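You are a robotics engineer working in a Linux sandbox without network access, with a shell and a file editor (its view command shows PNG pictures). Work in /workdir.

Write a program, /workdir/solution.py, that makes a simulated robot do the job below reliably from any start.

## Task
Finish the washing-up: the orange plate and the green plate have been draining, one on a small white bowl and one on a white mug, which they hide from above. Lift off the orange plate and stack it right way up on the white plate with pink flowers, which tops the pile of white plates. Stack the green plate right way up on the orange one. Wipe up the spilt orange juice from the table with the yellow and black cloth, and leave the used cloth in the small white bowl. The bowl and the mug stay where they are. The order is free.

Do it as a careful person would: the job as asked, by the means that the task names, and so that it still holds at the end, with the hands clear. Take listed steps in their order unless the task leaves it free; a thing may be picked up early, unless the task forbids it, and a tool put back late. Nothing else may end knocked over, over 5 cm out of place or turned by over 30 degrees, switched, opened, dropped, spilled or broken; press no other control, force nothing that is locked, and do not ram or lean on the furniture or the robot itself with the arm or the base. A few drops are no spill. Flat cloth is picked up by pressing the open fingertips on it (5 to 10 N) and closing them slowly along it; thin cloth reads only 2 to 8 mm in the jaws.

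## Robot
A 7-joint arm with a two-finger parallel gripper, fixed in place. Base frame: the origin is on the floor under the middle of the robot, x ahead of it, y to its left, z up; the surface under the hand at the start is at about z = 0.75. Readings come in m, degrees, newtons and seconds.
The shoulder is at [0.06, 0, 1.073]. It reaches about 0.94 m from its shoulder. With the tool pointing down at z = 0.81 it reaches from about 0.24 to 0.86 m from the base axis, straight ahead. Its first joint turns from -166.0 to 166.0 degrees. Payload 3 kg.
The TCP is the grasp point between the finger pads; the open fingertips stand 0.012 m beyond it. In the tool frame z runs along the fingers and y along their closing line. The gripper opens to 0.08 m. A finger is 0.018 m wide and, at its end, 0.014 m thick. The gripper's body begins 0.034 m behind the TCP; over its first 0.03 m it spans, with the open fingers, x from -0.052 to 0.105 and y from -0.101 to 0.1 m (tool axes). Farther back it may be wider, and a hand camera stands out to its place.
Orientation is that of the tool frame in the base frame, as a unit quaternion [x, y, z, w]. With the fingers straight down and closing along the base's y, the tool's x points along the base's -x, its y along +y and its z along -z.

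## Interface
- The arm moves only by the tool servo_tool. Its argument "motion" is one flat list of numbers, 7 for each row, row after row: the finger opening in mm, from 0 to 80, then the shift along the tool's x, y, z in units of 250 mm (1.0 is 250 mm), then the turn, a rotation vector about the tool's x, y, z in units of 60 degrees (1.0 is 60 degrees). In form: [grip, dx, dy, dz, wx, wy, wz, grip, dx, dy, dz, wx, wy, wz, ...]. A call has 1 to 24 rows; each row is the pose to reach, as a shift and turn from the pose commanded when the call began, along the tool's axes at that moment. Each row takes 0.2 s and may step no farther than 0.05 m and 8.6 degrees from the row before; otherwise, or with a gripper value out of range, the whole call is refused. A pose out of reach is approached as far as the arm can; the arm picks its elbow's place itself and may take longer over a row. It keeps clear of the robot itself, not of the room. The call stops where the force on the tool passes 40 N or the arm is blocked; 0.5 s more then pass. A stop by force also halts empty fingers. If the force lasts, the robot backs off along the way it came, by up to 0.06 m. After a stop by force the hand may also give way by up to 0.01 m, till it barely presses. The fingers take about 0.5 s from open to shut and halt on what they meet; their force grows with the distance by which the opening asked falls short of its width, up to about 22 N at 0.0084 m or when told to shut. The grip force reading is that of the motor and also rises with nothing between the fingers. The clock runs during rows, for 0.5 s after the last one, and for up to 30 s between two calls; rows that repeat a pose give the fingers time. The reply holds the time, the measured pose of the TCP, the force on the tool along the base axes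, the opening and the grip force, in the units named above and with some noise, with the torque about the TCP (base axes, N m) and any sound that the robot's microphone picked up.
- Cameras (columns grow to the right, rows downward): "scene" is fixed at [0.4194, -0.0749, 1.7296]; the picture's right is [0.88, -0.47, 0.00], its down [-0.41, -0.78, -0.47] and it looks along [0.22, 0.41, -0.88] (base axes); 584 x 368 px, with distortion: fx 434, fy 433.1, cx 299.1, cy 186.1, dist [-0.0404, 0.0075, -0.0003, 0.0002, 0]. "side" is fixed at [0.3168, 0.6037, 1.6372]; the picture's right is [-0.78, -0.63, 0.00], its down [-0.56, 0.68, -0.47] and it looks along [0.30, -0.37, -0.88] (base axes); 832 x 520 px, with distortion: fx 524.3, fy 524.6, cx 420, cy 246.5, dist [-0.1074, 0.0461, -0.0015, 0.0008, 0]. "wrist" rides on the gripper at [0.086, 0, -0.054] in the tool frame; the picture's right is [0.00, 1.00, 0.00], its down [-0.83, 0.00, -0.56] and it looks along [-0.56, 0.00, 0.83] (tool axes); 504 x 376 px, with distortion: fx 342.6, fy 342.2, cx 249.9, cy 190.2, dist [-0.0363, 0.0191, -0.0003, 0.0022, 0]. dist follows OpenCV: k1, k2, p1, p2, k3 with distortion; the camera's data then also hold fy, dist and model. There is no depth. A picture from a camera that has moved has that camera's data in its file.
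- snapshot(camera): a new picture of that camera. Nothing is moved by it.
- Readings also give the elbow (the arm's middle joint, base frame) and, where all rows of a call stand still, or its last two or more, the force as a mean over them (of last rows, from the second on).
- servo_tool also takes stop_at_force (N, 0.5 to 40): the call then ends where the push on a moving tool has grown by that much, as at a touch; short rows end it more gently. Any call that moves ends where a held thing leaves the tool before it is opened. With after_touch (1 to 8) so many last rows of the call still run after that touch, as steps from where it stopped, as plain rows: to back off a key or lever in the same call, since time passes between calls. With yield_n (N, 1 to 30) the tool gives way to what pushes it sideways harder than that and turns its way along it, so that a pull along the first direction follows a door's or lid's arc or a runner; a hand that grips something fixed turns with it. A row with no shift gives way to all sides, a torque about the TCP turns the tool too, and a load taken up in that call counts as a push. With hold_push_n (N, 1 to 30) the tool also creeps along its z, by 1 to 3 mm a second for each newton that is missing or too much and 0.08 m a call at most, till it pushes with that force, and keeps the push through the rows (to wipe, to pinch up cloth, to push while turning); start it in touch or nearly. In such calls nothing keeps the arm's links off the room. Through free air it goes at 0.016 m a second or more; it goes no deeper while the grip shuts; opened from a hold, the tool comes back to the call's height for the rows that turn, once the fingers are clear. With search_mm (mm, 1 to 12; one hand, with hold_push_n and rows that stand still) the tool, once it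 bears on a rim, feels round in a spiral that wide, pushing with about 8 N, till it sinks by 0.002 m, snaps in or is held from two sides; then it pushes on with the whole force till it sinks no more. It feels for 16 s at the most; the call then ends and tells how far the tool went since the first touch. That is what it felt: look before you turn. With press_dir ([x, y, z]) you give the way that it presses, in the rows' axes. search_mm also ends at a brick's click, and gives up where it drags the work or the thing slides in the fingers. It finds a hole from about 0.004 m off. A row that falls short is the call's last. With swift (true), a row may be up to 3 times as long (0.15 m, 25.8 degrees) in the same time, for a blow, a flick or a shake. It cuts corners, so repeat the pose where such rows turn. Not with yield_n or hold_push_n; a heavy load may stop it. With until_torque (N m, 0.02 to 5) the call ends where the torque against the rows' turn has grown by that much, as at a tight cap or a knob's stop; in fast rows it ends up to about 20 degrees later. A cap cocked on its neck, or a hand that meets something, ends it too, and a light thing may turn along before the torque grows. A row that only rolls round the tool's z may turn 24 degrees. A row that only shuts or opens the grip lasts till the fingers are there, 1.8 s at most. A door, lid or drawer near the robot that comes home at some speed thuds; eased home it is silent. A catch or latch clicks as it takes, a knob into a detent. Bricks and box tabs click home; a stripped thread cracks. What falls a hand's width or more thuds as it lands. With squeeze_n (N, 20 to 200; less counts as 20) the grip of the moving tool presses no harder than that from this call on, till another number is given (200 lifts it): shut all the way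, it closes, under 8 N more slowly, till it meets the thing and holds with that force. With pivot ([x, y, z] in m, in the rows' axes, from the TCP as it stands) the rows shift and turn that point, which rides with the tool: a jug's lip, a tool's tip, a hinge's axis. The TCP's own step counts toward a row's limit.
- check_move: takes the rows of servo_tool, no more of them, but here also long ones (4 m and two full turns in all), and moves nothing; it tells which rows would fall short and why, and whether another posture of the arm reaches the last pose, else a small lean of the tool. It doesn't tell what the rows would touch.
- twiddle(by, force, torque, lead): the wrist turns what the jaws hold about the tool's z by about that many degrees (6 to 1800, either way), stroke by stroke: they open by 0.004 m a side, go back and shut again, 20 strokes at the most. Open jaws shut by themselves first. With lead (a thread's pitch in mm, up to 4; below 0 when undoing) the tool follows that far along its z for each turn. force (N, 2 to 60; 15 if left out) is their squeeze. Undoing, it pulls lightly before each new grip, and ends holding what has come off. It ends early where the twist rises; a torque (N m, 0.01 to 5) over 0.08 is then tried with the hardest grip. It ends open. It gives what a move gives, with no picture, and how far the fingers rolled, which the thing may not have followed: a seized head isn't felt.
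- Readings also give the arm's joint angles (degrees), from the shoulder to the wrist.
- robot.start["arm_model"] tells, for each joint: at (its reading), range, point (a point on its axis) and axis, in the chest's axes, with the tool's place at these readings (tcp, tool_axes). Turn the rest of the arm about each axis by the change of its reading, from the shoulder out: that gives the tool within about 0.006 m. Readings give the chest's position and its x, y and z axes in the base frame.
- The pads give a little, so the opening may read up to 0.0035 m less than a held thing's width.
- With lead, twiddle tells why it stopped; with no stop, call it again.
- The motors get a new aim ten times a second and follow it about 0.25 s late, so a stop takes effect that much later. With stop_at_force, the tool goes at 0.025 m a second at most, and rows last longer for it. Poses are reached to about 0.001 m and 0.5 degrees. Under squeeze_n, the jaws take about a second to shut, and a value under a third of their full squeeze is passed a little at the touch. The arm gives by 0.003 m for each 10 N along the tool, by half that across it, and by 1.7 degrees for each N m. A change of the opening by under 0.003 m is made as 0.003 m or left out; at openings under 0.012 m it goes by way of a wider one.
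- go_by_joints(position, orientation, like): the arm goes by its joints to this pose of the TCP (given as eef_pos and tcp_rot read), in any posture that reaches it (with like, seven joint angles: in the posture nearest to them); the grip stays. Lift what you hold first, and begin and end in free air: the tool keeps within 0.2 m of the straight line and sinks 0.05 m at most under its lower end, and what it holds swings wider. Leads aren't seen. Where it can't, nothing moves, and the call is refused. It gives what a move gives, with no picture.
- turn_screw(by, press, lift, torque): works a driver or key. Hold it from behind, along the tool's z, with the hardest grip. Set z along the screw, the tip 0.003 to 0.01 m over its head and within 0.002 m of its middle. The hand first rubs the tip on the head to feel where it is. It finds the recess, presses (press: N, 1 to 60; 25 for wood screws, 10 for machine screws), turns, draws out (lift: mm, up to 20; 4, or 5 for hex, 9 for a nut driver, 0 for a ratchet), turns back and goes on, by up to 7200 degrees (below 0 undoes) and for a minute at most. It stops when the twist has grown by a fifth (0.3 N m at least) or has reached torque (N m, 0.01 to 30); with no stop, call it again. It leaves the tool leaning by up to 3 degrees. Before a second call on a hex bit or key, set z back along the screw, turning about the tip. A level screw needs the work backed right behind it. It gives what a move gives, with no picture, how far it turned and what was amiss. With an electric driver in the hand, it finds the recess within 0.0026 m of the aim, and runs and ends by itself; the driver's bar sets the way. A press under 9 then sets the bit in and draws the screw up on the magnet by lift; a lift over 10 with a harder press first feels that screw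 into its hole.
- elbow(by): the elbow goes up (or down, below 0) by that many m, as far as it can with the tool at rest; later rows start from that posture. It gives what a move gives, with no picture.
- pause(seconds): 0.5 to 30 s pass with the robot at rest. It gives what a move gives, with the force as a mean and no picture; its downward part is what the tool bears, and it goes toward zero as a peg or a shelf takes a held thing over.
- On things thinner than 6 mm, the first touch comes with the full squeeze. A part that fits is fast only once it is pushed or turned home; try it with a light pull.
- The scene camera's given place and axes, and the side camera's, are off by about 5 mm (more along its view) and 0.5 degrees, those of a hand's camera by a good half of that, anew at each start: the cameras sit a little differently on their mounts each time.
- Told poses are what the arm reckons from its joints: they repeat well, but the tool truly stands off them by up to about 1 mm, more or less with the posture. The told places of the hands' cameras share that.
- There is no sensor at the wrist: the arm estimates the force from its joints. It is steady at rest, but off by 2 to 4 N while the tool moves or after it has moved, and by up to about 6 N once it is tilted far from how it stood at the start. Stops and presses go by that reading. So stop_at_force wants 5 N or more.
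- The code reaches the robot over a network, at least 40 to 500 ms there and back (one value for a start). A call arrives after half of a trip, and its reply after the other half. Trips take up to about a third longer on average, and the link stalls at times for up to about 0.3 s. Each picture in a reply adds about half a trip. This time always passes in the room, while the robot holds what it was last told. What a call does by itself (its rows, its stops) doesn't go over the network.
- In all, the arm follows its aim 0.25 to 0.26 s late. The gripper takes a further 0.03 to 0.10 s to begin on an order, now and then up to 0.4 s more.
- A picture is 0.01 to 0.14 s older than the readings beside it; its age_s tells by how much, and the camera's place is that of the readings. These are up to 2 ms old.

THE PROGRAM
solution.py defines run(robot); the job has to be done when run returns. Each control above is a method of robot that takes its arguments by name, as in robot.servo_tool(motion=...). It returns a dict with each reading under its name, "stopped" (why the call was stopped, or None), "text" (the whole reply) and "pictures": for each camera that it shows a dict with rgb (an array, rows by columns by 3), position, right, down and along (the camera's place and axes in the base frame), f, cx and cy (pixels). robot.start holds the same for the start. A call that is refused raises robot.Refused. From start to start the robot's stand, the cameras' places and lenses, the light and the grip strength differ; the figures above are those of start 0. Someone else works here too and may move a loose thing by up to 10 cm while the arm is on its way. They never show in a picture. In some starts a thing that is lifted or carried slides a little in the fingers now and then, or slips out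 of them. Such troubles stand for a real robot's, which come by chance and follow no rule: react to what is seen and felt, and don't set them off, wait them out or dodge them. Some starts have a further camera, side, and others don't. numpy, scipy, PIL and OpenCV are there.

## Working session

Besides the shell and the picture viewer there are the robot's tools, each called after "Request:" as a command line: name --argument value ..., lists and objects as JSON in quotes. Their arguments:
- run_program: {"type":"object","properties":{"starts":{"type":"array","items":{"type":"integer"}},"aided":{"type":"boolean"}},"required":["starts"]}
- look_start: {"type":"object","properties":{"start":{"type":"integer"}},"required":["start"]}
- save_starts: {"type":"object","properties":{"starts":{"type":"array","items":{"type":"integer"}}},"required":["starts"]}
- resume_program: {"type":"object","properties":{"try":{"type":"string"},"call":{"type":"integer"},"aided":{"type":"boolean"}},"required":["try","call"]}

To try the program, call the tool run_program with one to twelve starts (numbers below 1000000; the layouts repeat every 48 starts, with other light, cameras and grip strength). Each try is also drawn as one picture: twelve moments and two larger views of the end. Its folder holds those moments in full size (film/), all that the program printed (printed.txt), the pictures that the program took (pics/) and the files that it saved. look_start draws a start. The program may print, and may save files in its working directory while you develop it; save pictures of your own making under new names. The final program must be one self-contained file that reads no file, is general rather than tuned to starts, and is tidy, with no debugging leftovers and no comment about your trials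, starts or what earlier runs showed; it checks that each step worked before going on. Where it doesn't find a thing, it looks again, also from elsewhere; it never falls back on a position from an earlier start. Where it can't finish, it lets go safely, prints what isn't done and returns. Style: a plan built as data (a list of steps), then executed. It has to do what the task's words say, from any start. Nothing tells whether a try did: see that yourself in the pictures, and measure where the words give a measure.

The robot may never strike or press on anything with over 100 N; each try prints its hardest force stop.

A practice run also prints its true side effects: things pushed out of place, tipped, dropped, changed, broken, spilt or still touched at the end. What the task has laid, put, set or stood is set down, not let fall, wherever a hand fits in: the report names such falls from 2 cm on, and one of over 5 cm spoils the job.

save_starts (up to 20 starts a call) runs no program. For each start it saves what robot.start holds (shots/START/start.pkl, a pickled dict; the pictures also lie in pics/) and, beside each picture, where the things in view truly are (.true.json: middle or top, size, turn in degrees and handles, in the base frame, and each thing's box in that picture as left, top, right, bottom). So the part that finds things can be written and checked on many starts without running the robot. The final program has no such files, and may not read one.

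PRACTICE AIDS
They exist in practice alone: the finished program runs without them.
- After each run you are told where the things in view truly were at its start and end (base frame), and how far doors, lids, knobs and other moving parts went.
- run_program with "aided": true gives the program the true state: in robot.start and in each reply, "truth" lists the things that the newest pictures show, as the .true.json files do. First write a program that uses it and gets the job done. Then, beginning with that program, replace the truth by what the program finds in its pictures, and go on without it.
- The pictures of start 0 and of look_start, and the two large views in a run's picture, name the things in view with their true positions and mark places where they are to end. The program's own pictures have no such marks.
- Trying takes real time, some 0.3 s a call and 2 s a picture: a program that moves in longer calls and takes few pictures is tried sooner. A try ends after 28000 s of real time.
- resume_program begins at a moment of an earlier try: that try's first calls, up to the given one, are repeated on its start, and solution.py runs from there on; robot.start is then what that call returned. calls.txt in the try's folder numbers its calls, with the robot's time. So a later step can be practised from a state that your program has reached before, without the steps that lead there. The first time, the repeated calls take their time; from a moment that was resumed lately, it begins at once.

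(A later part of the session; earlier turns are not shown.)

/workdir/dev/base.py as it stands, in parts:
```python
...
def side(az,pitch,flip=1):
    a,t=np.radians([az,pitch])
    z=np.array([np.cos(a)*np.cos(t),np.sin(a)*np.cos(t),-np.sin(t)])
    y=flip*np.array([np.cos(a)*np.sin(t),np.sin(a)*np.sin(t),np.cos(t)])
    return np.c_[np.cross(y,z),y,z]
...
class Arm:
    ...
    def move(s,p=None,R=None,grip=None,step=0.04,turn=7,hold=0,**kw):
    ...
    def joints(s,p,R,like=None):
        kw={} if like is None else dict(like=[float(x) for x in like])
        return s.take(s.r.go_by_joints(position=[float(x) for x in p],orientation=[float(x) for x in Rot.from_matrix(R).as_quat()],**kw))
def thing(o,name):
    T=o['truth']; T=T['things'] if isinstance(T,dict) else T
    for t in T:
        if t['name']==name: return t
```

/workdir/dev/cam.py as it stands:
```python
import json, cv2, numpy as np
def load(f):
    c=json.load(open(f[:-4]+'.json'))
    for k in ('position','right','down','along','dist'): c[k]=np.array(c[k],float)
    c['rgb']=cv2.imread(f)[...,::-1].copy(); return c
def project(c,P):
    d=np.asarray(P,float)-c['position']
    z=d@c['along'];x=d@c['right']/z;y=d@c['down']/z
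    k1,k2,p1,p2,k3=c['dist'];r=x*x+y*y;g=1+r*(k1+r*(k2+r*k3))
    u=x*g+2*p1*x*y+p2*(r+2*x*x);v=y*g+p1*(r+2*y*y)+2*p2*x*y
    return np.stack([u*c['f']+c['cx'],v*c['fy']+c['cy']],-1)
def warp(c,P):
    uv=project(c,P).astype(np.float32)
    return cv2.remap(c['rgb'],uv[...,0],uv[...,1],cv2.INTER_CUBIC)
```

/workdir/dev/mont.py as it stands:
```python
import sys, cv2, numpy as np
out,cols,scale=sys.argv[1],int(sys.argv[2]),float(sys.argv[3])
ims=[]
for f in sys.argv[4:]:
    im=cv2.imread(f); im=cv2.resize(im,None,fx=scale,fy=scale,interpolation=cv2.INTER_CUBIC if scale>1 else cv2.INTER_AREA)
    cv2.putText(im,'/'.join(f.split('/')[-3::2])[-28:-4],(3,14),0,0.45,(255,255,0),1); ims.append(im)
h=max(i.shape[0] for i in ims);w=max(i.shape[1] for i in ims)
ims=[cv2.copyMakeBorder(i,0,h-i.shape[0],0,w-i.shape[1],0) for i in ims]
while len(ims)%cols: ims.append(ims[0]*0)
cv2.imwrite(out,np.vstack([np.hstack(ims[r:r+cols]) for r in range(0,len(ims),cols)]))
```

View /workdir/dev/m.png

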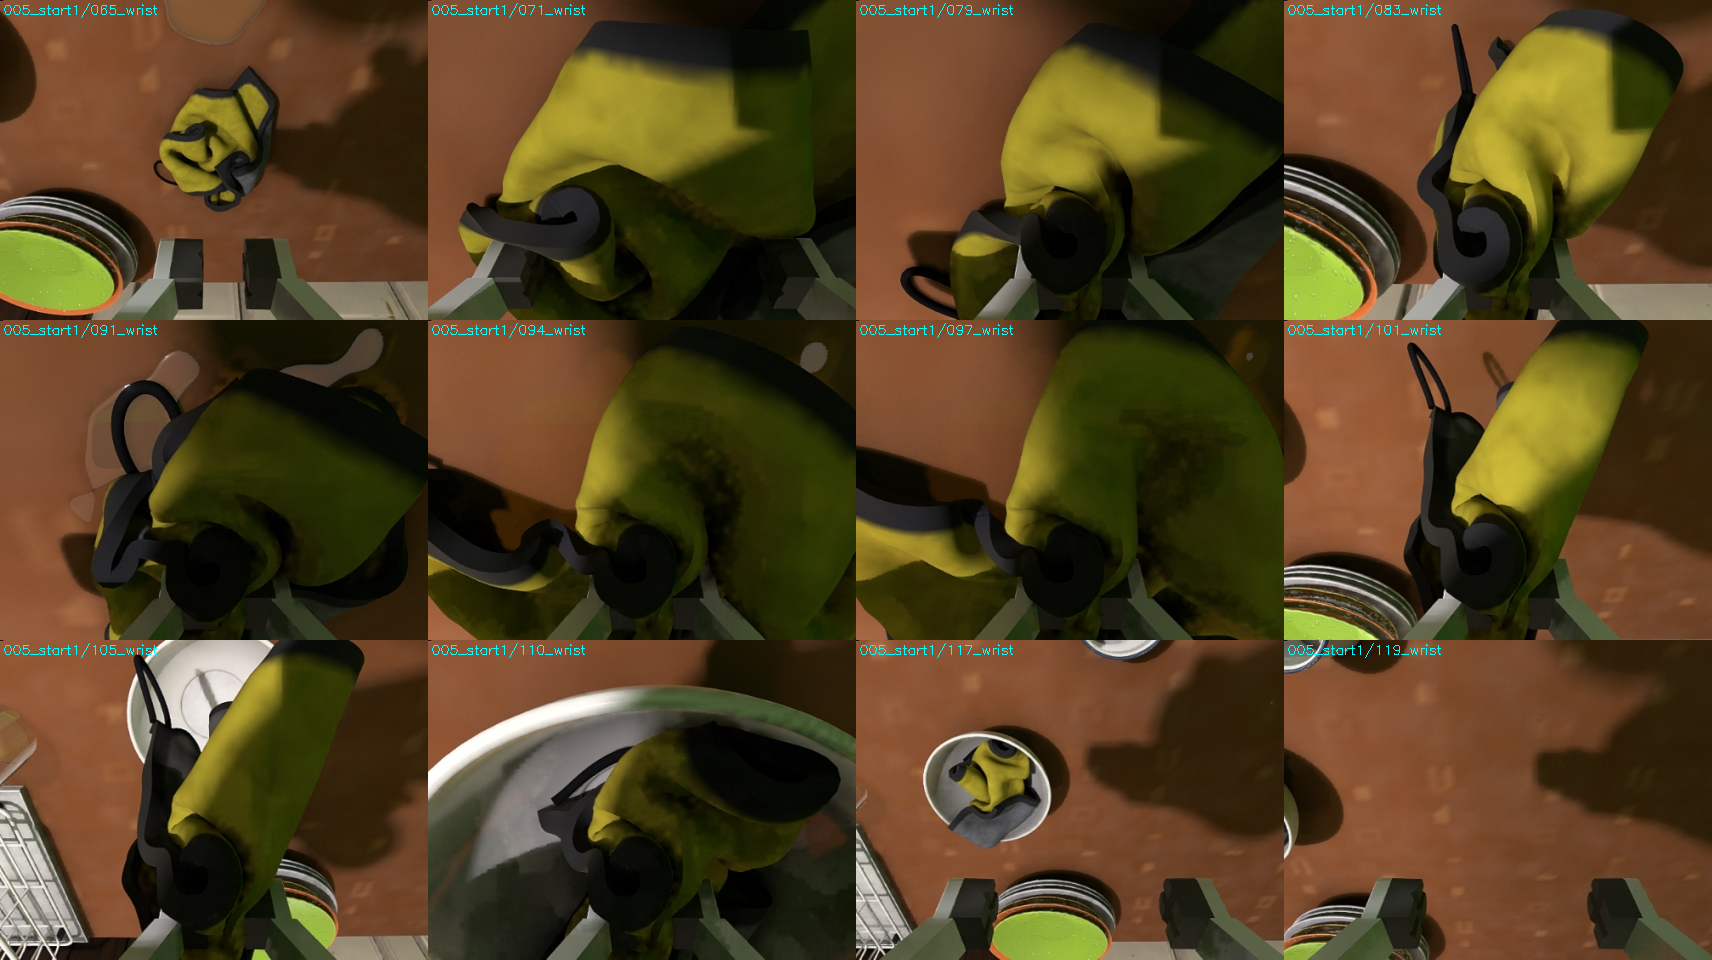

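View /workdir/dev/m2.png

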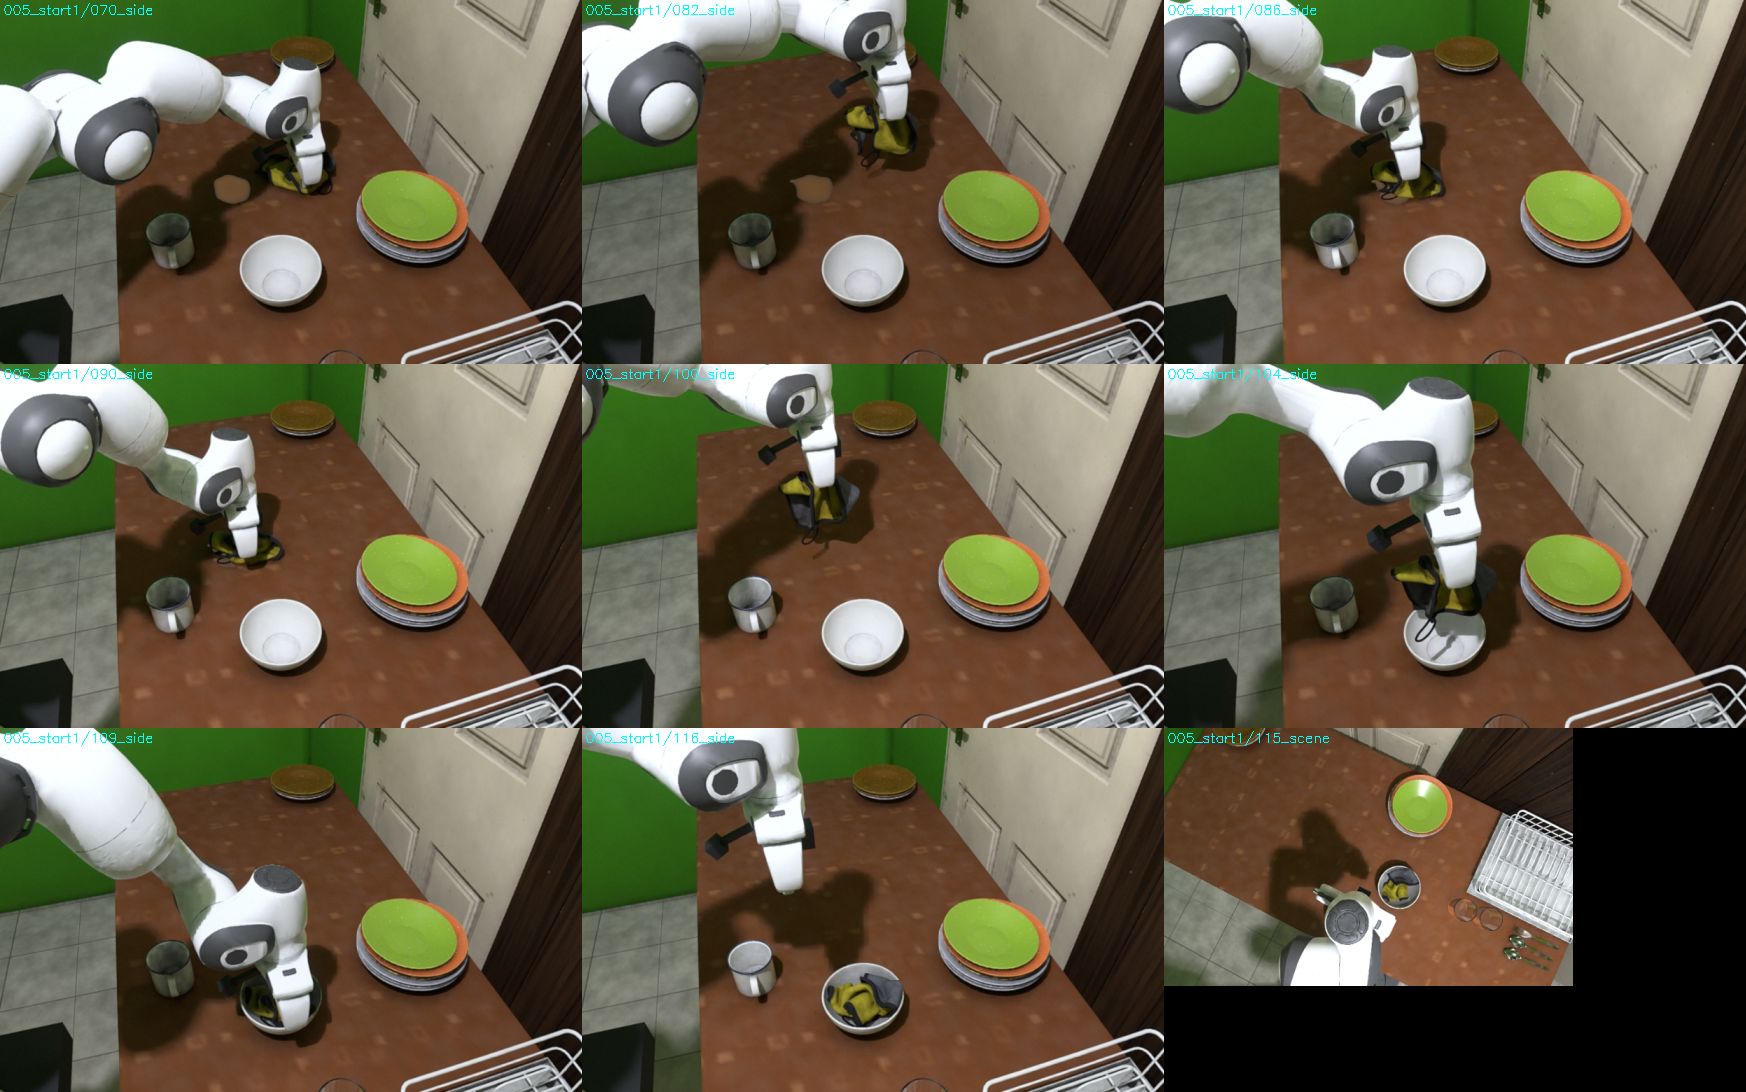

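```bash
cd /workdir
cat dev/base.py > solution.py; cat >> solution.py <<'E'
def run(robot):
    a=Arm(robot)
    def tr(tag,name):
        t=thing(a.o,name)
        print(tag,a.o['t'],'gap',a.o['finger_gap'],a.o['finger_force'],'F',a.o['contact_force'],t and (t['centre'],t['tilt'],np.round(1000*a.R.T@(np.array(t['centre'])-a.p))), (a.o['stopped'] or '')[:30])
        return t
    for name,r,slope,pitch,az,like,rest,pp in (('plastic plate',0.1105,16.5,29,-90,[33,45,5,95,-47,89,-120],0.846,23),('ribbed plate',0.098,29,30,-80,[55,33,8,110,-36,90,-110],0.848,33)):
        t=thing(a.o,name); c=np.array(t['centre']); top=t['foot_top_z'][1]
        depth=0.012
        u=np.array([np.cos(np.radians(az)),np.sin(np.radians(az)),0])
        R=side(az,pitch)
        g=np.r_[c[:2],top-0.002-depth*np.tan(np.radians(slope))]-u*(r-depth)
        a.joints(g-R[:,2]*0.05+[0,0,0.13],R,like)
        t=tr('over',name); c=np.array(t['centre']); top=t['foot_top_z'][1]
        g=np.r_[c[:2],top-0.002-depth*np.tan(np.radians(slope))]-u*(r-depth)
        a.move(g-R[:,2]*0.05,R,grip=35); tr('pre',name)
        a.move(g,R,step=0.015); tr('at',name)
        a.move(grip=0,hold=2); tr('shut',name)
        a.move(g+[0,0,0.06],side(az,slope+2),step=0.015); t=tr('up',name)
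        off=a.R.T@(np.array(t['centre'])-a.p)
        pile=np.array(thing(a.o,'flowered plate')['centre'])
        R2=side(-35,pp)
        goal=pile-R2@off; goal[2]=rest+0.05
        a.move(goal,R2,step=0.03,turn=5); t=tr('over pile',name)
        off=a.R.T@(np.array(t['centre'])-a.p)
        goal=pile-R2@off; goal[2]=rest
        a.move(goal,R2,step=0.01,stop_at_force=6); tr('down',name)
        u2=np.array([np.cos(np.radians(-35)),np.sin(np.radians(-35)),0])
        a.move(a.p+R2[:,1]*0.011,grip=30,step=0.004); tr('open',name)
        tip=a.p+R2@[0,-0.015,0.012]
        R3=side(-35,55)
        a.move(tip-u2*0.006+[0,0,0.002]-R3@[0,-0.015,0.012],R3,turn=6); tr('steep',name)
        a.move(a.p-0.03*u2,step=0.005); tr('out',name)
        a.move(a.p-0.02*u2+[0,0,0.12],step=0.03); tr('away',name)
E
```

```text
(no output)
```

Request:
run_program --starts '[0,2,3,4,5,6,7,8,9,10,11,12]' --aided true

```text
start 0: the program ran to its end; ended at 42 s after 22 calls; force stops 0; side effects: none; picture: runs/006_start0/film.png
truly, at the start (base frame, m): plastic plate middle [0.58, 0.21, 0.819], turned -90.0 degrees; flowered plate middle [0.886, 0.261, 0.802], turned -90.0 degrees; ribbed plate middle [0.39, 0.35, 0.847], turned -90.0 degrees; microfibre cloth middle [0.715, 0.513, 0.768], its own corners [[0.607, 0.546, 0.755], [0.715, 0.51, 0.753], [0.763, 0.473, 0.753], [0.717, 0.51, 0.791]], 31% lying open; cereal bowl middle [0.58, 0.21, 0.784], turned -90.0 degrees; tumbler middle [0.622, -0.118, 0.796], turned -90.0 degrees; tumbler middle [0.61, -0.025, 0.796], turned -90.0 degrees; spoon middle [0.548, -0.34, 0.759], turned 93.0 degrees; spoon middle [0.592, -0.34, 0.759], turned 88.0 degrees; fork middle [0.636, -0.34, 0.761], turned 92.0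 degrees
truly, at the end (base frame, m): plastic plate middle [0.882, 0.265, 0.813], turned -34.0 degrees; flowered plate middle [0.882, 0.265, 0.802], turned -88.0 degrees; ribbed plate middle [0.882, 0.265, 0.819], turned -44.0 degrees; microfibre cloth middle [0.715, 0.513, 0.768], its own corners [[0.607, 0.546, 0.755], [0.715, 0.51, 0.753], [0.763, 0.473, 0.753], [0.717, 0.51, 0.791]], 31% lying open; cereal bowl middle [0.58, 0.21, 0.784], turned -90.0 degrees; lettered plate middle [0.883, 0.264, 0.794], turned -89.0 degrees; large soup plate middle [0.881, 0.271, 0.787], turned -90.0 degrees; large soup plate middle [0.884, 0.274, 0.777], turned 40.0 degrees; large soup plate middle [0.884, 0.273, 0.769], turned -80.0 degrees; hanging loop middle [0.754, 0.445, 0.753]; enamel mug middle [0.39, 0.335, 0.79], turned -90.0 degrees; tumbler middle [0.61, -0.025, 0.796], turned -90.0 degrees
over 3.5 gap 0.0801 0.2 F [-0.4, -0.2, -0.6] ([0.58, 0.21, 0.819], 0, array([ -1., -77., 205.])) 
pre 5.1 gap 0.035 0.1 F [-0.4, -1.2, -0.4] ([0.58, 0.21, 0.819], 0, array([  2.,  37., 142.])) 
at 6.5 gap 0.035 0.1 F [-1.1, -1.3, 1.3] ([0.58, 0.21, 0.819], 0, array([-0., 37., 92.])) 
shut 7.9 gap 0.0059 21.9 F [-0.3, -1.5, 2.5] ([0.58, 0.211, 0.819], 1, array([-1., 34., 92.])) 
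up 9.4 gap 0.0031 22.2 F [-1.0, -1.6, -1.2] ([0.58, 0.21, 0.874], 3, array([-0., 17., 97.])) 
over pile 12.3 gap 0.0031 22.0 F [0.6, -2.7, 0.5] ([0.885, 0.261, 0.873], 6, array([-1., 17., 97.])) 
down 14.9 gap 0.0031 22.2 F [0.7, -1.8, 0.9] ([0.886, 0.261, 0.824], 6, array([-0., 16., 97.])) 
open 16.1 gap 0.0302 0.2 F [0.6, -1.9, 0.3] ([0.886, 0.261, 0.821], 7, array([-1.,  3., 98.])) 
steep 17.9 gap 0.0302 0.5 F [0.9, -2.5, 0.8] ([0.888, 0.26, 0.824], 9, array([ 0., 54., 79.])) 
out 19.6 gap 0.03 0.0 F [0.5, -2.1, 0.1] ([0.884, 0.262, 0.814], 3, array([ -1.,  68., 102.])) 
away 21.2 gap 0.03 0.0 F [0.1, -2.4, -1.7] ([0.884, 0.262, 0.814], 3, array([ -0.,  16., 211.])) 
over 23.5 gap 0.03 0.0 F [-1.0, -0.1, -0.7] ([0.39, 0.35, 0.847], 0, array([ -1., -76., 193.])) 
pre 24.9 gap 0.035 0.1 F [0.4, -2.1, 1.2] ([0.39, 0.35, 0.847], 0, array([  1.,  35., 130.])) 
at 26.2 gap 0.035 0.1 F [-1.6, -1.8, 0.2] ([0.39, 0.35, 0.847], 0, array([-0., 36., 78.])) 
shut 27.6 gap 0.0025 22.0 F [-0.1, -3.5, 1.3] ([0.39, 0.351, 0.847], 0, array([-0., 34., 78.])) 
up 29.2 gap 0.0025 22.1 F [0.1, -1.1, -2.3] ([0.39, 0.352, 0.901], 2, array([ 0., 33., 79.])) 
over pile 33.1 gap 0.0025 21.6 F [0.4, -3.7, -1.0] ([0.886, 0.261, 0.881], 4, array([-0., 33., 79.])) 
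down 35.6 gap 0.0025 21.7 F [0.3, -3.5, -0.2] ([0.886, 0.263, 0.833], 4, array([ 0., 33., 79.])) 
open 36.8 gap 0.0305 0.2 F [-0.9, -4.6, 0.9] ([0.886, 0.263, 0.828], 6, array([ 0., 18., 82.])) 
steep 38.3 gap 0.0305 0.6 F [1.5, 0.1, -0.4] ([0.886, 0.263, 0.829], 7, array([-0., 46., 69.])) 
out 40.1 gap 0.0305 0.0 F [0.9, -3.0, 1.7] ([0.882, 0.265, 0.819], 1, array([-1., 61., 92.])) 
away 41.8 gap 0.0305 0.1 F [2.7, -2.5, 0.5] ([0.882, 0.265, 0.819], 1, array([ -1.,   9., 201.]))

start 2: the program ran to its end; ended at 49 s after 22 calls; force stops 0; side effects: none; picture: runs/006_start2/film.png
truly, at the start (base frame, m): plastic plate middle [0.58, 0.16, 0.819], turned -90.0 degrees; flowered plate middle [0.886, 0.211, 0.802], turned -90.0 degrees; ribbed plate middle [0.39, 0.3, 0.847], turned -90.0 degrees; microfibre cloth middle [0.715, 0.463, 0.768], its own corners [[0.607, 0.496, 0.755], [0.715, 0.46, 0.753], [0.763, 0.423, 0.753], [0.717, 0.46, 0.791]], 31% lying open; enamel mug middle [0.39, 0.285, 0.79], turned -90.0 degrees; tumbler middle [0.61, -0.075, 0.796], turned -90.0 degrees
truly, at the end (base frame, m): plastic plate middle [0.883, 0.214, 0.813], turned -34.0 degrees; flowered plate middle [0.883, 0.214, 0.802], turned -88.0 degrees; ribbed plate middle [0.883, 0.215, 0.819], turned -45.0 degrees; microfibre cloth middle [0.715, 0.463, 0.768], its own corners [[0.607, 0.496, 0.755], [0.715, 0.46, 0.753], [0.763, 0.423, 0.753], [0.717, 0.46, 0.791]], 31% lying open; cereal bowl middle [0.58, 0.16, 0.784], turned -90.0 degrees; lettered plate middle [0.884, 0.213, 0.794], turned -89.0 degrees; large soup plate middle [0.881, 0.221, 0.787], turned -90.0 degrees; large soup plate middle [0.884, 0.224, 0.777], turned 40.0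 degrees; large soup plate middle [0.884, 0.223, 0.769], turned -80.0 degrees; hanging loop middle [0.754, 0.395, 0.753]; enamel mug middle [0.39, 0.285, 0.79], turned -90.0 degrees; tumbler middle [0.61, -0.075, 0.796], turned -90.0 degrees
over 4.7 gap 0.0801 0.0 F [-0.1, -0.5, 1.1] ([0.58, 0.16, 0.819], 0, array([  1., -77., 205.])) 
pre 6.4 gap 0.0351 0.0 F [0.3, -0.9, 1.0] ([0.58, 0.16, 0.819], 0, array([ -1.,  37., 142.])) 
at 8.3 gap 0.0351 0.1 F [0.3, 0.2, 0.7] ([0.58, 0.16, 0.819], 0, array([ 1., 36., 92.])) 
shut 10.0 gap 0.006 23.1 F [0.5, -1.1, 4.0] ([0.58, 0.161, 0.819], 1, array([-1., 34., 92.])) 
up 11.7 gap 0.0031 22.6 F [0.0, -0.9, -0.3] ([0.579, 0.161, 0.874], 3, array([-0., 17., 97.])) 
over pile 14.9 gap 0.0031 22.6 F [0.2, -2.2, -0.9] ([0.886, 0.211, 0.873], 6, array([-0., 17., 96.])) 
down 17.7 gap 0.0031 22.9 F [0.6, -1.1, 0.4] ([0.886, 0.211, 0.824], 6, array([ 0., 17., 97.])) 
open 19.3 gap 0.0302 0.7 F [0.5, -1.0, 0.2] ([0.887, 0.211, 0.821], 7, array([ 1.,  3., 99.])) 
steep 21.4 gap 0.0302 0.0 F [0.4, -0.7, -0.9] ([0.888, 0.21, 0.825], 9, array([-0., 54., 78.])) 
out 23.4 gap 0.0299 0.1 F [1.0, -0.9, -0.2] ([0.884, 0.213, 0.814], 3, array([ -0.,  69., 102.])) 
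away 25.3 gap 0.0299 0.1 F [2.2, -1.0, 0.8] ([0.884, 0.213, 0.814], 3, array([  1.,  17., 212.])) 
over 27.8 gap 0.0299 0.1 F [0.3, -2.2, 1.0] ([0.39, 0.3, 0.847], 0, array([ -0., -75., 194.])) 
pre 29.5 gap 0.0351 0.0 F [0.8, -1.4, 1.7] ([0.39, 0.3, 0.847], 0, array([  0.,  35., 128.])) 
at 31.2 gap 0.0351 0.0 F [-1.1, -0.1, 0.3] ([0.39, 0.3, 0.847], 0, array([-0., 36., 79.])) 
shut 33.0 gap 0.0026 23.4 F [-0.8, -1.0, 2.8] ([0.39, 0.3, 0.847], 0, array([-0., 34., 80.])) 
up 34.6 gap 0.0026 23.2 F [0.4, -1.5, -1.1] ([0.391, 0.3, 0.901], 3, array([ 1., 33., 80.])) 
over pile 38.9 gap 0.0026 23.2 F [1.3, -1.1, -1.1] ([0.888, 0.209, 0.88], 4, array([-2., 33., 84.])) 
down 41.8 gap 0.0026 23.0 F [1.5, -1.3, -1.5] ([0.886, 0.212, 0.829], 4, array([-2., 34., 85.])) 
open 43.2 gap 0.0307 0.5 F [-0.1, -1.9, -2.2] ([0.887, 0.213, 0.826], 4, array([-0., 19., 86.])) 
steep 44.9 gap 0.0307 0.4 F [0.0, -0.2, -0.1] ([0.887, 0.213, 0.827], 6, array([-1., 50., 72.])) 
out 46.9 gap 0.0304 0.1 F [1.4, -1.5, 1.3] ([0.883, 0.215, 0.819], 1, array([-1., 66., 94.])) 
away 48.8 gap 0.0304 0.1 F [0.7, -1.7, 0.2] ([0.883, 0.215, 0.819], 1, array([ -2.,  13., 202.]))

start 3: the program ran to its end; ended at 48 s after 22 calls; force stops 0; side effects: none; picture: runs/006_start3/film.png
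truly, at the start (base frame, m): plastic plate middle [0.58, 0.16, 0.819], turned -90.0 degrees; flowered plate middle [0.886, 0.211, 0.802], turned -90.0 degrees; ribbed plate middle [0.39, 0.3, 0.847], turned -90.0 degrees; microfibre cloth middle [0.715, 0.463, 0.768], its own corners [[0.607, 0.496, 0.755], [0.715, 0.46, 0.753], [0.763, 0.423, 0.753], [0.717, 0.46, 0.791]], 31% lying open; cereal bowl middle [0.58, 0.16, 0.784], turned -90.0 degrees; tumbler middle [0.61, -0.075, 0.796], turned -90.0 degrees; tumbler middle [0.622, -0.168, 0.796], turned -90.0 degrees; spoon middle [0.548, -0.39, 0.759], turned 93.0 degrees; spoon middle [0.592, -0.39, 0.759], turned 88.0 degrees; fork middle [0.636, -0.39, 0.761], turned 92.0 degrees
truly, at the end (base frame, m): plastic plate middle [0.884, 0.214, 0.813], turned -34.0 degrees; flowered plate middle [0.884, 0.214, 0.802], turned -88.0 degrees; ribbed plate middle [0.881, 0.216, 0.82], turned -45.0 degrees; microfibre cloth middle [0.715, 0.463, 0.768], its own corners [[0.607, 0.496, 0.755], [0.715, 0.46, 0.753], [0.763, 0.423, 0.753], [0.717, 0.46, 0.791]], 31% lying open; cereal bowl middle [0.58, 0.16, 0.784], turned -90.0 degrees; lettered plate middle [0.884, 0.213, 0.794], turned -89.0 degrees; large soup plate middle [0.881, 0.221, 0.787], turned -90.0 degrees; large soup plate middle [0.884, 0.224, 0.777], turned 40.0 degrees; large soup plate middle [0.884, 0.223, 0.769], turned -80.0 degrees; hanging loop middle [0.754, 0.395, 0.753]; enamel mug middle [0.39, 0.285, 0.79], turned -90.0 degrees; tumbler middle [0.61, -0.075, 0.796], turned -90.0 degrees
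over 3.6 gap 0.08 0.0 F [-1.9, 1.2, 0.4] ([0.58, 0.16, 0.819], 0, array([ -0., -77., 205.])) 
pre 5.3 gap 0.0349 0.1 F [-1.9, 1.0, 1.5] ([0.58, 0.16, 0.819], 0, array([ -1.,  37., 142.])) 
at 7.1 gap 0.0349 0.0 F [-3.1, 1.1, 1.2] ([0.58, 0.16, 0.819], 0, array([ 1., 37., 93.])) 
shut 8.8 gap 0.0052 44.1 F [-3.9, 2.9, 6.2] ([0.58, 0.161, 0.819], 2, array([ 1., 32., 94.])) 
up 10.5 gap 0.0029 43.8 F [-2.4, 1.2, -1.0] ([0.581, 0.159, 0.873], 3, array([ 1., 18., 97.])) 
over pile 13.9 gap 0.0029 44.3 F [-4.5, 1.6, -0.8] ([0.885, 0.21, 0.872], 6, array([-0., 18., 98.])) 
down 16.8 gap 0.0029 43.8 F [-4.7, 2.5, -1.0] ([0.886, 0.211, 0.824], 6, array([-1., 17., 97.])) 
open 18.3 gap 0.0299 0.1 F [-5.4, 2.3, -1.7] ([0.885, 0.212, 0.821], 7, array([-1.,  3., 98.])) 
steep 20.4 gap 0.0299 0.2 F [-2.9, 2.1, -1.6] ([0.888, 0.21, 0.825], 9, array([-1., 55., 79.])) 
out 22.5 gap 0.0299 0.0 F [-2.0, 2.0, -0.2] ([0.884, 0.213, 0.814], 3, array([ -1.,  69., 102.])) 
away 24.4 gap 0.0299 0.1 F [-2.2, 0.9, 0.9] ([0.884, 0.213, 0.814], 3, array([ -1.,  18., 211.])) 
over 26.9 gap 0.0299 0.2 F [-3.0, 1.7, 0.7] ([0.39, 0.3, 0.847], 0, array([  0., -76., 194.])) 
pre 28.6 gap 0.0349 0.0 F [-3.0, 3.2, -0.2] ([0.39, 0.3, 0.847], 0, array([ -0.,  36., 128.])) 
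at 30.4 gap 0.0349 0.0 F [-2.5, 2.9, 0.1] ([0.39, 0.3, 0.847], 0, array([ 0., 35., 78.])) 
shut 32.1 gap 0.0023 44.2 F [-2.5, 3.4, 1.4] ([0.39, 0.3, 0.847], 0, array([-0., 34., 79.])) 
up 34.0 gap 0.0023 44.2 F [-3.0, 1.5, -0.7] ([0.39, 0.301, 0.903], 2, array([ 1., 34., 79.])) 
over pile 38.1 gap 0.0024 43.5 F [-3.9, 1.2, -0.2] ([0.885, 0.212, 0.884], 4, array([-1., 34., 78.])) 
down 41.0 gap 0.0024 43.8 F [-3.5, 2.8, -1.8] ([0.886, 0.212, 0.835], 4, array([-2., 34., 78.])) 
open 42.5 gap 0.0304 0.1 F [-4.1, 3.3, -1.4] ([0.887, 0.212, 0.827], 6, array([-1., 18., 83.])) 
steep 44.2 gap 0.0304 0.1 F [-3.2, 1.8, -1.5] ([0.888, 0.212, 0.829], 8, array([-0., 47., 69.])) 
out 46.3 gap 0.0304 0.0 F [-4.2, 0.3, -0.5] ([0.881, 0.216, 0.82], 2, array([-1., 60., 89.])) 
away 48.2 gap 0.0304 0.0 F [-1.9, -0.5, -0.4] ([0.881, 0.216, 0.82], 2, array([  0.,   8., 199.]))

start 4: the program ran to its end; ended at 48 s after 22 calls; force stops 0; side effects: none; picture: runs/006_start4/film.png
truly, at the start (base frame, m): plastic plate middle [0.58, 0.21, 0.819], turned -90.0 degrees; flowered plate middle [0.886, 0.261, 0.802], turned -90.0 degrees; ribbed plate middle [0.39, 0.35, 0.847], turned -90.0 degrees; microfibre cloth middle [0.715, 0.513, 0.768], its own corners [[0.607, 0.546, 0.755], [0.715, 0.51, 0.753], [0.763, 0.473, 0.753], [0.717, 0.51, 0.791]], 31% lying open; cereal bowl middle [0.58, 0.21, 0.784], turned -90.0 degrees; enamel mug middle [0.39, 0.335, 0.79], turned -90.0 degrees; tumbler middle [0.61, -0.025, 0.796], turned -90.0 degrees
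truly, at the end (base frame, m): plastic plate middle [0.866, 0.277, 0.815], turned -34.0 degrees; flowered plate middle [0.87, 0.273, 0.802], turned -91.0 degrees; ribbed plate middle [0.868, 0.276, 0.821], turned -44.0 degrees; microfibre cloth middle [0.715, 0.513, 0.768], its own corners [[0.607, 0.546, 0.755], [0.715, 0.51, 0.753], [0.763, 0.473, 0.753], [0.717, 0.51, 0.791]], 31% lying open; cereal bowl middle [0.58, 0.21, 0.784], turned -90.0 degrees; lettered plate middle [0.871, 0.273, 0.794], turned -91.0 degrees; large soup plate middle [0.881, 0.271, 0.787], turned -90.0 degrees; large soup plate middle [0.884, 0.274, 0.777], turned 40.0 degrees; large soup plate middle [0.884, 0.273, 0.769], turned -80.0 degrees; hanging loop middle [0.754, 0.445, 0.753]; enamel mug middle [0.39, 0.335, 0.79], turned -90.0 degrees; tumbler middle [0.61, -0.025, 0.796], turned -90.0 degrees
over 5.0 gap 0.0801 0.1 F [-1.1, 0.9, 0.8] ([0.58, 0.21, 0.819], 0, array([ -0., -77., 206.])) 
pre 6.5 gap 0.0353 0.2 F [-1.5, 1.0, 1.3] ([0.58, 0.21, 0.819], 0, array([  0.,  37., 142.])) 
at 8.2 gap 0.0353 0.1 F [-1.7, 1.8, 1.1] ([0.58, 0.21, 0.819], 0, array([ 0., 37., 92.])) 
shut 9.7 gap 0.0053 36.6 F [-0.9, 2.0, 5.5] ([0.58, 0.211, 0.819], 2, array([ 0., 33., 93.])) 
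up 11.3 gap 0.0028 36.3 F [-0.2, 0.9, -0.2] ([0.581, 0.21, 0.873], 3, array([ 0., 18., 97.])) 
over pile 14.4 gap 0.0028 37.1 F [-1.1, 1.6, -0.7] ([0.885, 0.259, 0.873], 6, array([-0., 18., 97.])) 
down 17.2 gap 0.0028 37.0 F [0.3, 1.3, 0.9] ([0.887, 0.261, 0.825], 6, array([ 0., 18., 97.])) 
open 18.6 gap 0.0301 0.3 F [-0.2, 1.5, -0.9] ([0.886, 0.261, 0.821], 7, array([-1.,  2., 98.])) 
steep 20.6 gap 0.0301 0.0 F [-1.0, 1.2, 0.0] ([0.887, 0.26, 0.825], 9, array([-1., 53., 77.])) 
out 22.8 gap 0.0297 0.0 F [1.3, 0.1, 0.5] ([0.877, 0.267, 0.817], 6, array([-1., 63., 95.])) 
away 24.8 gap 0.0297 0.1 F [0.4, 1.0, 1.2] ([0.877, 0.267, 0.817], 6, array([ -1.,  11., 204.])) 
over 27.4 gap 0.0297 0.1 F [0.6, 1.1, 0.4] ([0.39, 0.35, 0.847], 0, array([  0., -76., 194.])) 
pre 29.1 gap 0.035 0.1 F [-1.0, 2.1, 1.6] ([0.39, 0.35, 0.847], 0, array([  0.,  35., 129.])) 
at 30.6 gap 0.035 0.0 F [-1.6, 2.3, 1.5] ([0.39, 0.35, 0.847], 0, array([ 0., 36., 79.])) 
shut 32.3 gap 0.0024 36.9 F [-0.8, 2.0, 3.6] ([0.39, 0.351, 0.847], 0, array([-0., 34., 78.])) 
up 33.9 gap 0.0024 36.5 F [-0.8, 1.9, -0.7] ([0.39, 0.35, 0.902], 2, array([ 0., 34., 79.])) 
over pile 38.0 gap 0.0024 37.5 F [0.0, 2.5, -0.2] ([0.886, 0.263, 0.882], 4, array([ 0., 34., 79.])) 
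down 40.7 gap 0.0024 37.7 F [0.8, 0.9, 1.5] ([0.887, 0.262, 0.834], 4, array([ 0., 34., 79.])) 
open 42.1 gap 0.0301 0.0 F [0.5, 0.6, 2.2] ([0.887, 0.263, 0.83], 5, array([ 1., 19., 81.])) 
steep 43.7 gap 0.0304 0.1 F [-0.7, 1.3, 2.1] ([0.885, 0.264, 0.828], 8, array([ 0., 45., 68.])) 
out 45.8 gap 0.0301 0.1 F [2.2, -1.0, 1.8] ([0.867, 0.277, 0.827], 6, array([ 1., 49., 74.])) 
away 47.6 gap 0.0304 0.1 F [0.8, 0.4, -0.3] ([0.868, 0.276, 0.821], 3, array([  1.,  -4., 188.]))

start 5: the program ran to its end; ended at 51 s after 22 calls; force stops 0; side effects: none; picture: runs/006_start5/film.png
truly, at the start (base frame, m): plastic plate middle [0.58, 0.11, 0.819], turned -90.0 degrees; flowered plate middle [0.886, 0.161, 0.802], turned -90.0 degrees; ribbed plate middle [0.39, 0.25, 0.847], turned -90.0 degrees; microfibre cloth middle [0.715, 0.413, 0.768], its own corners [[0.606, 0.446, 0.755], [0.715, 0.41, 0.753], [0.763, 0.373, 0.753], [0.717, 0.41, 0.791]], 31% lying open; cereal bowl middle [0.58, 0.11, 0.784], turned -90.0 degrees; enamel mug middle [0.39, 0.235, 0.79], turned -90.0 degrees
truly, at the end (base frame, m): plastic plate middle [0.885, 0.164, 0.813], turned -34.0 degrees; flowered plate middle [0.885, 0.164, 0.802], turned -88.0 degrees; ribbed plate middle [0.88, 0.167, 0.82], turned -45.0 degrees; microfibre cloth middle [0.715, 0.413, 0.768], its own corners [[0.606, 0.446, 0.755], [0.715, 0.41, 0.753], [0.763, 0.373, 0.753], [0.717, 0.41, 0.791]], 31% lying open; cereal bowl middle [0.58, 0.11, 0.784], turned -90.0 degrees; lettered plate middle [0.886, 0.163, 0.794], turned -90.0 degrees; large soup plate middle [0.881, 0.171, 0.787], turned -90.0 degrees; large soup plate middle [0.884, 0.174, 0.777], turned 40.0 degrees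; large soup plate middle [0.884, 0.173, 0.769], turned -80.0 degrees; hanging loop middle [0.754, 0.345, 0.753]; enamel mug middle [0.39, 0.235, 0.79], turned -90.0 degrees; tumbler middle [0.61, -0.125, 0.796], turned -90.0 degrees
over 5.6 gap 0.08 0.0 F [-1.0, 0.7, -1.4] ([0.58, 0.11, 0.819], 0, array([ -0., -76., 205.])) 
pre 7.3 gap 0.035 0.1 F [-1.2, -0.8, 0.2] ([0.58, 0.11, 0.819], 0, array([ -0.,  36., 143.])) 
at 9.0 gap 0.035 0.0 F [0.3, 0.1, 0.8] ([0.58, 0.11, 0.819], 0, array([ 1., 36., 92.])) 
shut 10.7 gap 0.0055 41.7 F [0.2, -0.1, 5.7] ([0.58, 0.111, 0.819], 1, array([ 1., 31., 94.])) 
up 12.6 gap 0.0029 41.9 F [-1.4, -0.6, -2.9] ([0.581, 0.11, 0.87], 3, array([ 1., 16., 98.])) 
over pile 15.7 gap 0.0029 42.6 F [-1.4, 2.7, 0.3] ([0.885, 0.163, 0.871], 7, array([ 2., 15., 98.])) 
down 18.6 gap 0.0029 41.9 F [1.0, -0.2, 1.5] ([0.887, 0.16, 0.821], 6, array([ 2., 15., 98.])) 
open 20.2 gap 0.0299 0.4 F [-1.4, 1.4, 1.1] ([0.886, 0.163, 0.82], 6, array([ 3.,  1., 96.])) 
steep 22.3 gap 0.0299 0.1 F [-1.3, 2.3, -1.5] ([0.889, 0.162, 0.825], 9, array([ 3., 53., 77.])) 
out 24.4 gap 0.0299 0.0 F [1.3, -0.3, 1.4] ([0.885, 0.164, 0.814], 2, array([  3.,  67., 101.])) 
away 26.3 gap 0.0299 0.1 F [-0.8, -0.2, -0.3] ([0.885, 0.164, 0.814], 2, array([  3.,  17., 210.])) 
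over 28.9 gap 0.0299 0.1 F [0.4, -0.8, -1.8] ([0.39, 0.25, 0.847], 0, array([ -0., -76., 194.])) 
pre 30.6 gap 0.0348 0.1 F [0.5, 1.7, -0.1] ([0.39, 0.25, 0.847], 0, array([  1.,  35., 127.])) 
at 32.3 gap 0.0348 0.1 F [-2.0, 2.0, 0.2] ([0.39, 0.25, 0.847], 0, array([-0., 36., 80.])) 
shut 34.0 gap 0.0023 42.5 F [-1.6, 0.8, 5.4] ([0.39, 0.251, 0.847], 0, array([-0., 33., 80.])) 
up 35.8 gap 0.0023 41.8 F [0.3, 0.8, -2.2] ([0.39, 0.25, 0.899], 3, array([ 0., 32., 80.])) 
over pile 40.0 gap 0.0023 42.1 F [-1.7, 2.2, -0.6] ([0.887, 0.165, 0.881], 4, array([ 2., 31., 80.])) 
down 42.9 gap 0.0023 41.8 F [0.3, 0.1, 0.4] ([0.886, 0.163, 0.831], 4, array([ 2., 32., 80.])) 
open 44.5 gap 0.0304 0.5 F [-2.0, 2.6, -0.6] ([0.886, 0.163, 0.825], 5, array([ 2., 16., 84.])) 
steep 46.2 gap 0.0304 0.4 F [-0.4, 2.0, -0.9] ([0.887, 0.163, 0.828], 8, array([ 2., 46., 70.])) 
out 48.3 gap 0.0304 0.0 F [-0.5, 1.5, 0.6] ([0.88, 0.167, 0.82], 2, array([ 1., 59., 89.])) 
away 50.4 gap 0.0304 0.0 F [-0.3, 1.4, 1.0] ([0.88, 0.167, 0.82], 2, array([  1.,   6., 199.]))

start 6: the program ran to its end; ended at 43 s after 22 calls; force stops 0; side effects: none; picture: runs/006_start6/film.png
truly, at the start (base frame, m): plastic plate middle [0.58, 0.16, 0.819], turned -90.0 degrees; flowered plate middle [0.886, 0.211, 0.802], turned -90.0 degrees; ribbed plate middle [0.39, 0.3, 0.847], turned -90.0 degrees; microfibre cloth middle [0.715, 0.463, 0.768], its own corners [[0.607, 0.496, 0.755], [0.715, 0.46, 0.753], [0.763, 0.423, 0.753], [0.717, 0.46, 0.791]], 31% lying open; cereal bowl middle [0.58, 0.16, 0.784], turned -90.0 degrees; enamel mug middle [0.39, 0.285, 0.79], turned -90.0 degrees
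truly, at the end (base frame, m): plastic plate middle [0.885, 0.213, 0.813], turned -35.0 degrees; flowered plate middle [0.885, 0.213, 0.802], turned -89.0 degrees; ribbed plate middle [0.876, 0.221, 0.822], turned -44.0 degrees; microfibre cloth middle [0.715, 0.463, 0.768], its own corners [[0.607, 0.496, 0.755], [0.715, 0.46, 0.753], [0.763, 0.423, 0.753], [0.717, 0.46, 0.791]], 31% lying open; cereal bowl middle [0.58, 0.16, 0.784], turned -90.0 degrees; lettered plate middle [0.886, 0.212, 0.794], turned -90.0 degrees; large soup plate middle [0.881, 0.221, 0.787], turned -90.0 degrees; large soup plate middle [0.884, 0.224, 0.777], turned 40.0 degrees; large soup plate middle [0.884, 0.223, 0.769], turned -80.0 degrees; hanging loop middle [0.754, 0.395, 0.753]; enamel mug middle [0.39, 0.285, 0.79], turned -90.0 degrees; tumbler middle [0.61, -0.075, 0.796], turned -90.0 degrees
over 5.4 gap 0.0802 0.1 F [-0.2, 0.4, -0.1] ([0.58, 0.16, 0.819], 0, array([ -0., -76., 206.])) 
pre 6.8 gap 0.0346 0.1 F [0.3, -0.4, 0.9] ([0.58, 0.16, 0.819], 0, array([ -1.,  37., 142.])) 
at 8.2 gap 0.0346 0.1 F [0.8, 1.6, 1.4] ([0.58, 0.16, 0.819], 0, array([ 1., 36., 91.])) 
shut 9.5 gap 0.0061 21.4 F [0.3, -0.5, 3.1] ([0.58, 0.16, 0.819], 0, array([ 1., 35., 93.])) 
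up 10.9 gap 0.003 21.1 F [0.5, -0.5, -2.2] ([0.581, 0.161, 0.874], 2, array([ 1., 17., 97.])) 
over pile 13.9 gap 0.003 21.3 F [-0.1, 0.0, -1.3] ([0.885, 0.21, 0.873], 6, array([-0., 16., 97.])) 
down 16.5 gap 0.003 20.9 F [1.1, -0.8, 0.2] ([0.886, 0.211, 0.824], 6, array([-1., 17., 97.])) 
open 17.7 gap 0.03 0.0 F [0.0, -0.6, -0.9] ([0.886, 0.212, 0.821], 7, array([-1.,  3., 98.])) 
steep 19.4 gap 0.03 0.8 F [0.6, -0.6, 0.5] ([0.888, 0.211, 0.824], 9, array([-1., 53., 79.])) 
out 21.2 gap 0.03 0.1 F [1.3, -1.7, 0.1] ([0.887, 0.212, 0.814], 1, array([ -0.,  69., 104.])) 
away 23.0 gap 0.03 0.0 F [1.2, -0.9, -0.4] ([0.887, 0.212, 0.814], 1, array([ -0.,  16., 213.])) 
over 25.2 gap 0.03 0.0 F [1.2, -0.5, -0.7] ([0.39, 0.3, 0.847], 0, array([ -2., -77., 194.])) 
pre 26.6 gap 0.035 0.0 F [0.8, 0.6, 0.0] ([0.39, 0.3, 0.847], 0, array([  1.,  36., 128.])) 
at 27.9 gap 0.035 0.0 F [0.8, 0.4, -0.3] ([0.39, 0.3, 0.847], 0, array([ 0., 36., 79.])) 
shut 29.3 gap 0.0027 21.0 F [1.0, -0.5, 2.0] ([0.39, 0.3, 0.847], 0, array([ 0., 35., 79.])) 
up 30.7 gap 0.0027 20.8 F [0.7, -0.5, -1.9] ([0.39, 0.301, 0.902], 2, array([ 1., 34., 79.])) 
over pile 34.5 gap 0.0027 21.2 F [-0.4, -0.4, -2.4] ([0.886, 0.211, 0.882], 4, array([-0., 34., 79.])) 
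down 37.0 gap 0.0027 21.3 F [0.9, -0.6, -0.5] ([0.886, 0.213, 0.832], 4, array([-0., 33., 79.])) 
open 38.2 gap 0.0308 0.4 F [-1.0, 0.8, -1.3] ([0.887, 0.213, 0.826], 5, array([-0., 18., 84.])) 
steep 39.6 gap 0.0308 0.4 F [-1.0, 0.9, -1.1] ([0.886, 0.213, 0.827], 8, array([-0., 45., 70.])) 
out 41.4 gap 0.0304 0.0 F [1.6, -1.8, 0.6] ([0.876, 0.221, 0.822], 4, array([ 1., 56., 84.])) 
away 43.1 gap 0.0304 0.0 F [0.7, 0.6, -1.6] ([0.876, 0.221, 0.822], 4, array([ -0.,   4., 194.]))

start 7: the program ran to its end; ended at 43 s after 22 calls; force stops 0; side effects: none; picture: runs/006_start7/film.png
truly, at the start (base frame, m): plastic plate middle [0.58, 0.16, 0.819], turned -90.0 degrees; flowered plate middle [0.886, 0.212, 0.802], turned -90.0 degrees; ribbed plate middle [0.39, 0.3, 0.847], turned -90.0 degrees; microfibre cloth middle [0.715, 0.464, 0.768], its own corners [[0.606, 0.496, 0.755], [0.715, 0.46, 0.753], [0.763, 0.423, 0.753], [0.717, 0.46, 0.791]], 31% lying open; cereal bowl middle [0.58, 0.16, 0.784], turned -90.0 degrees; tumbler middle [0.61, -0.075, 0.796], turned -90.0 degrees; tumbler middle [0.622, -0.168, 0.796], turned -90.0 degrees; spoon middle [0.548, -0.39, 0.759], turned 93.0 degrees; spoon middle [0.592, -0.39, 0.759], turned 88.0 degrees; fork middle [0.636, -0.39, 0.761], turned 92.0 degrees
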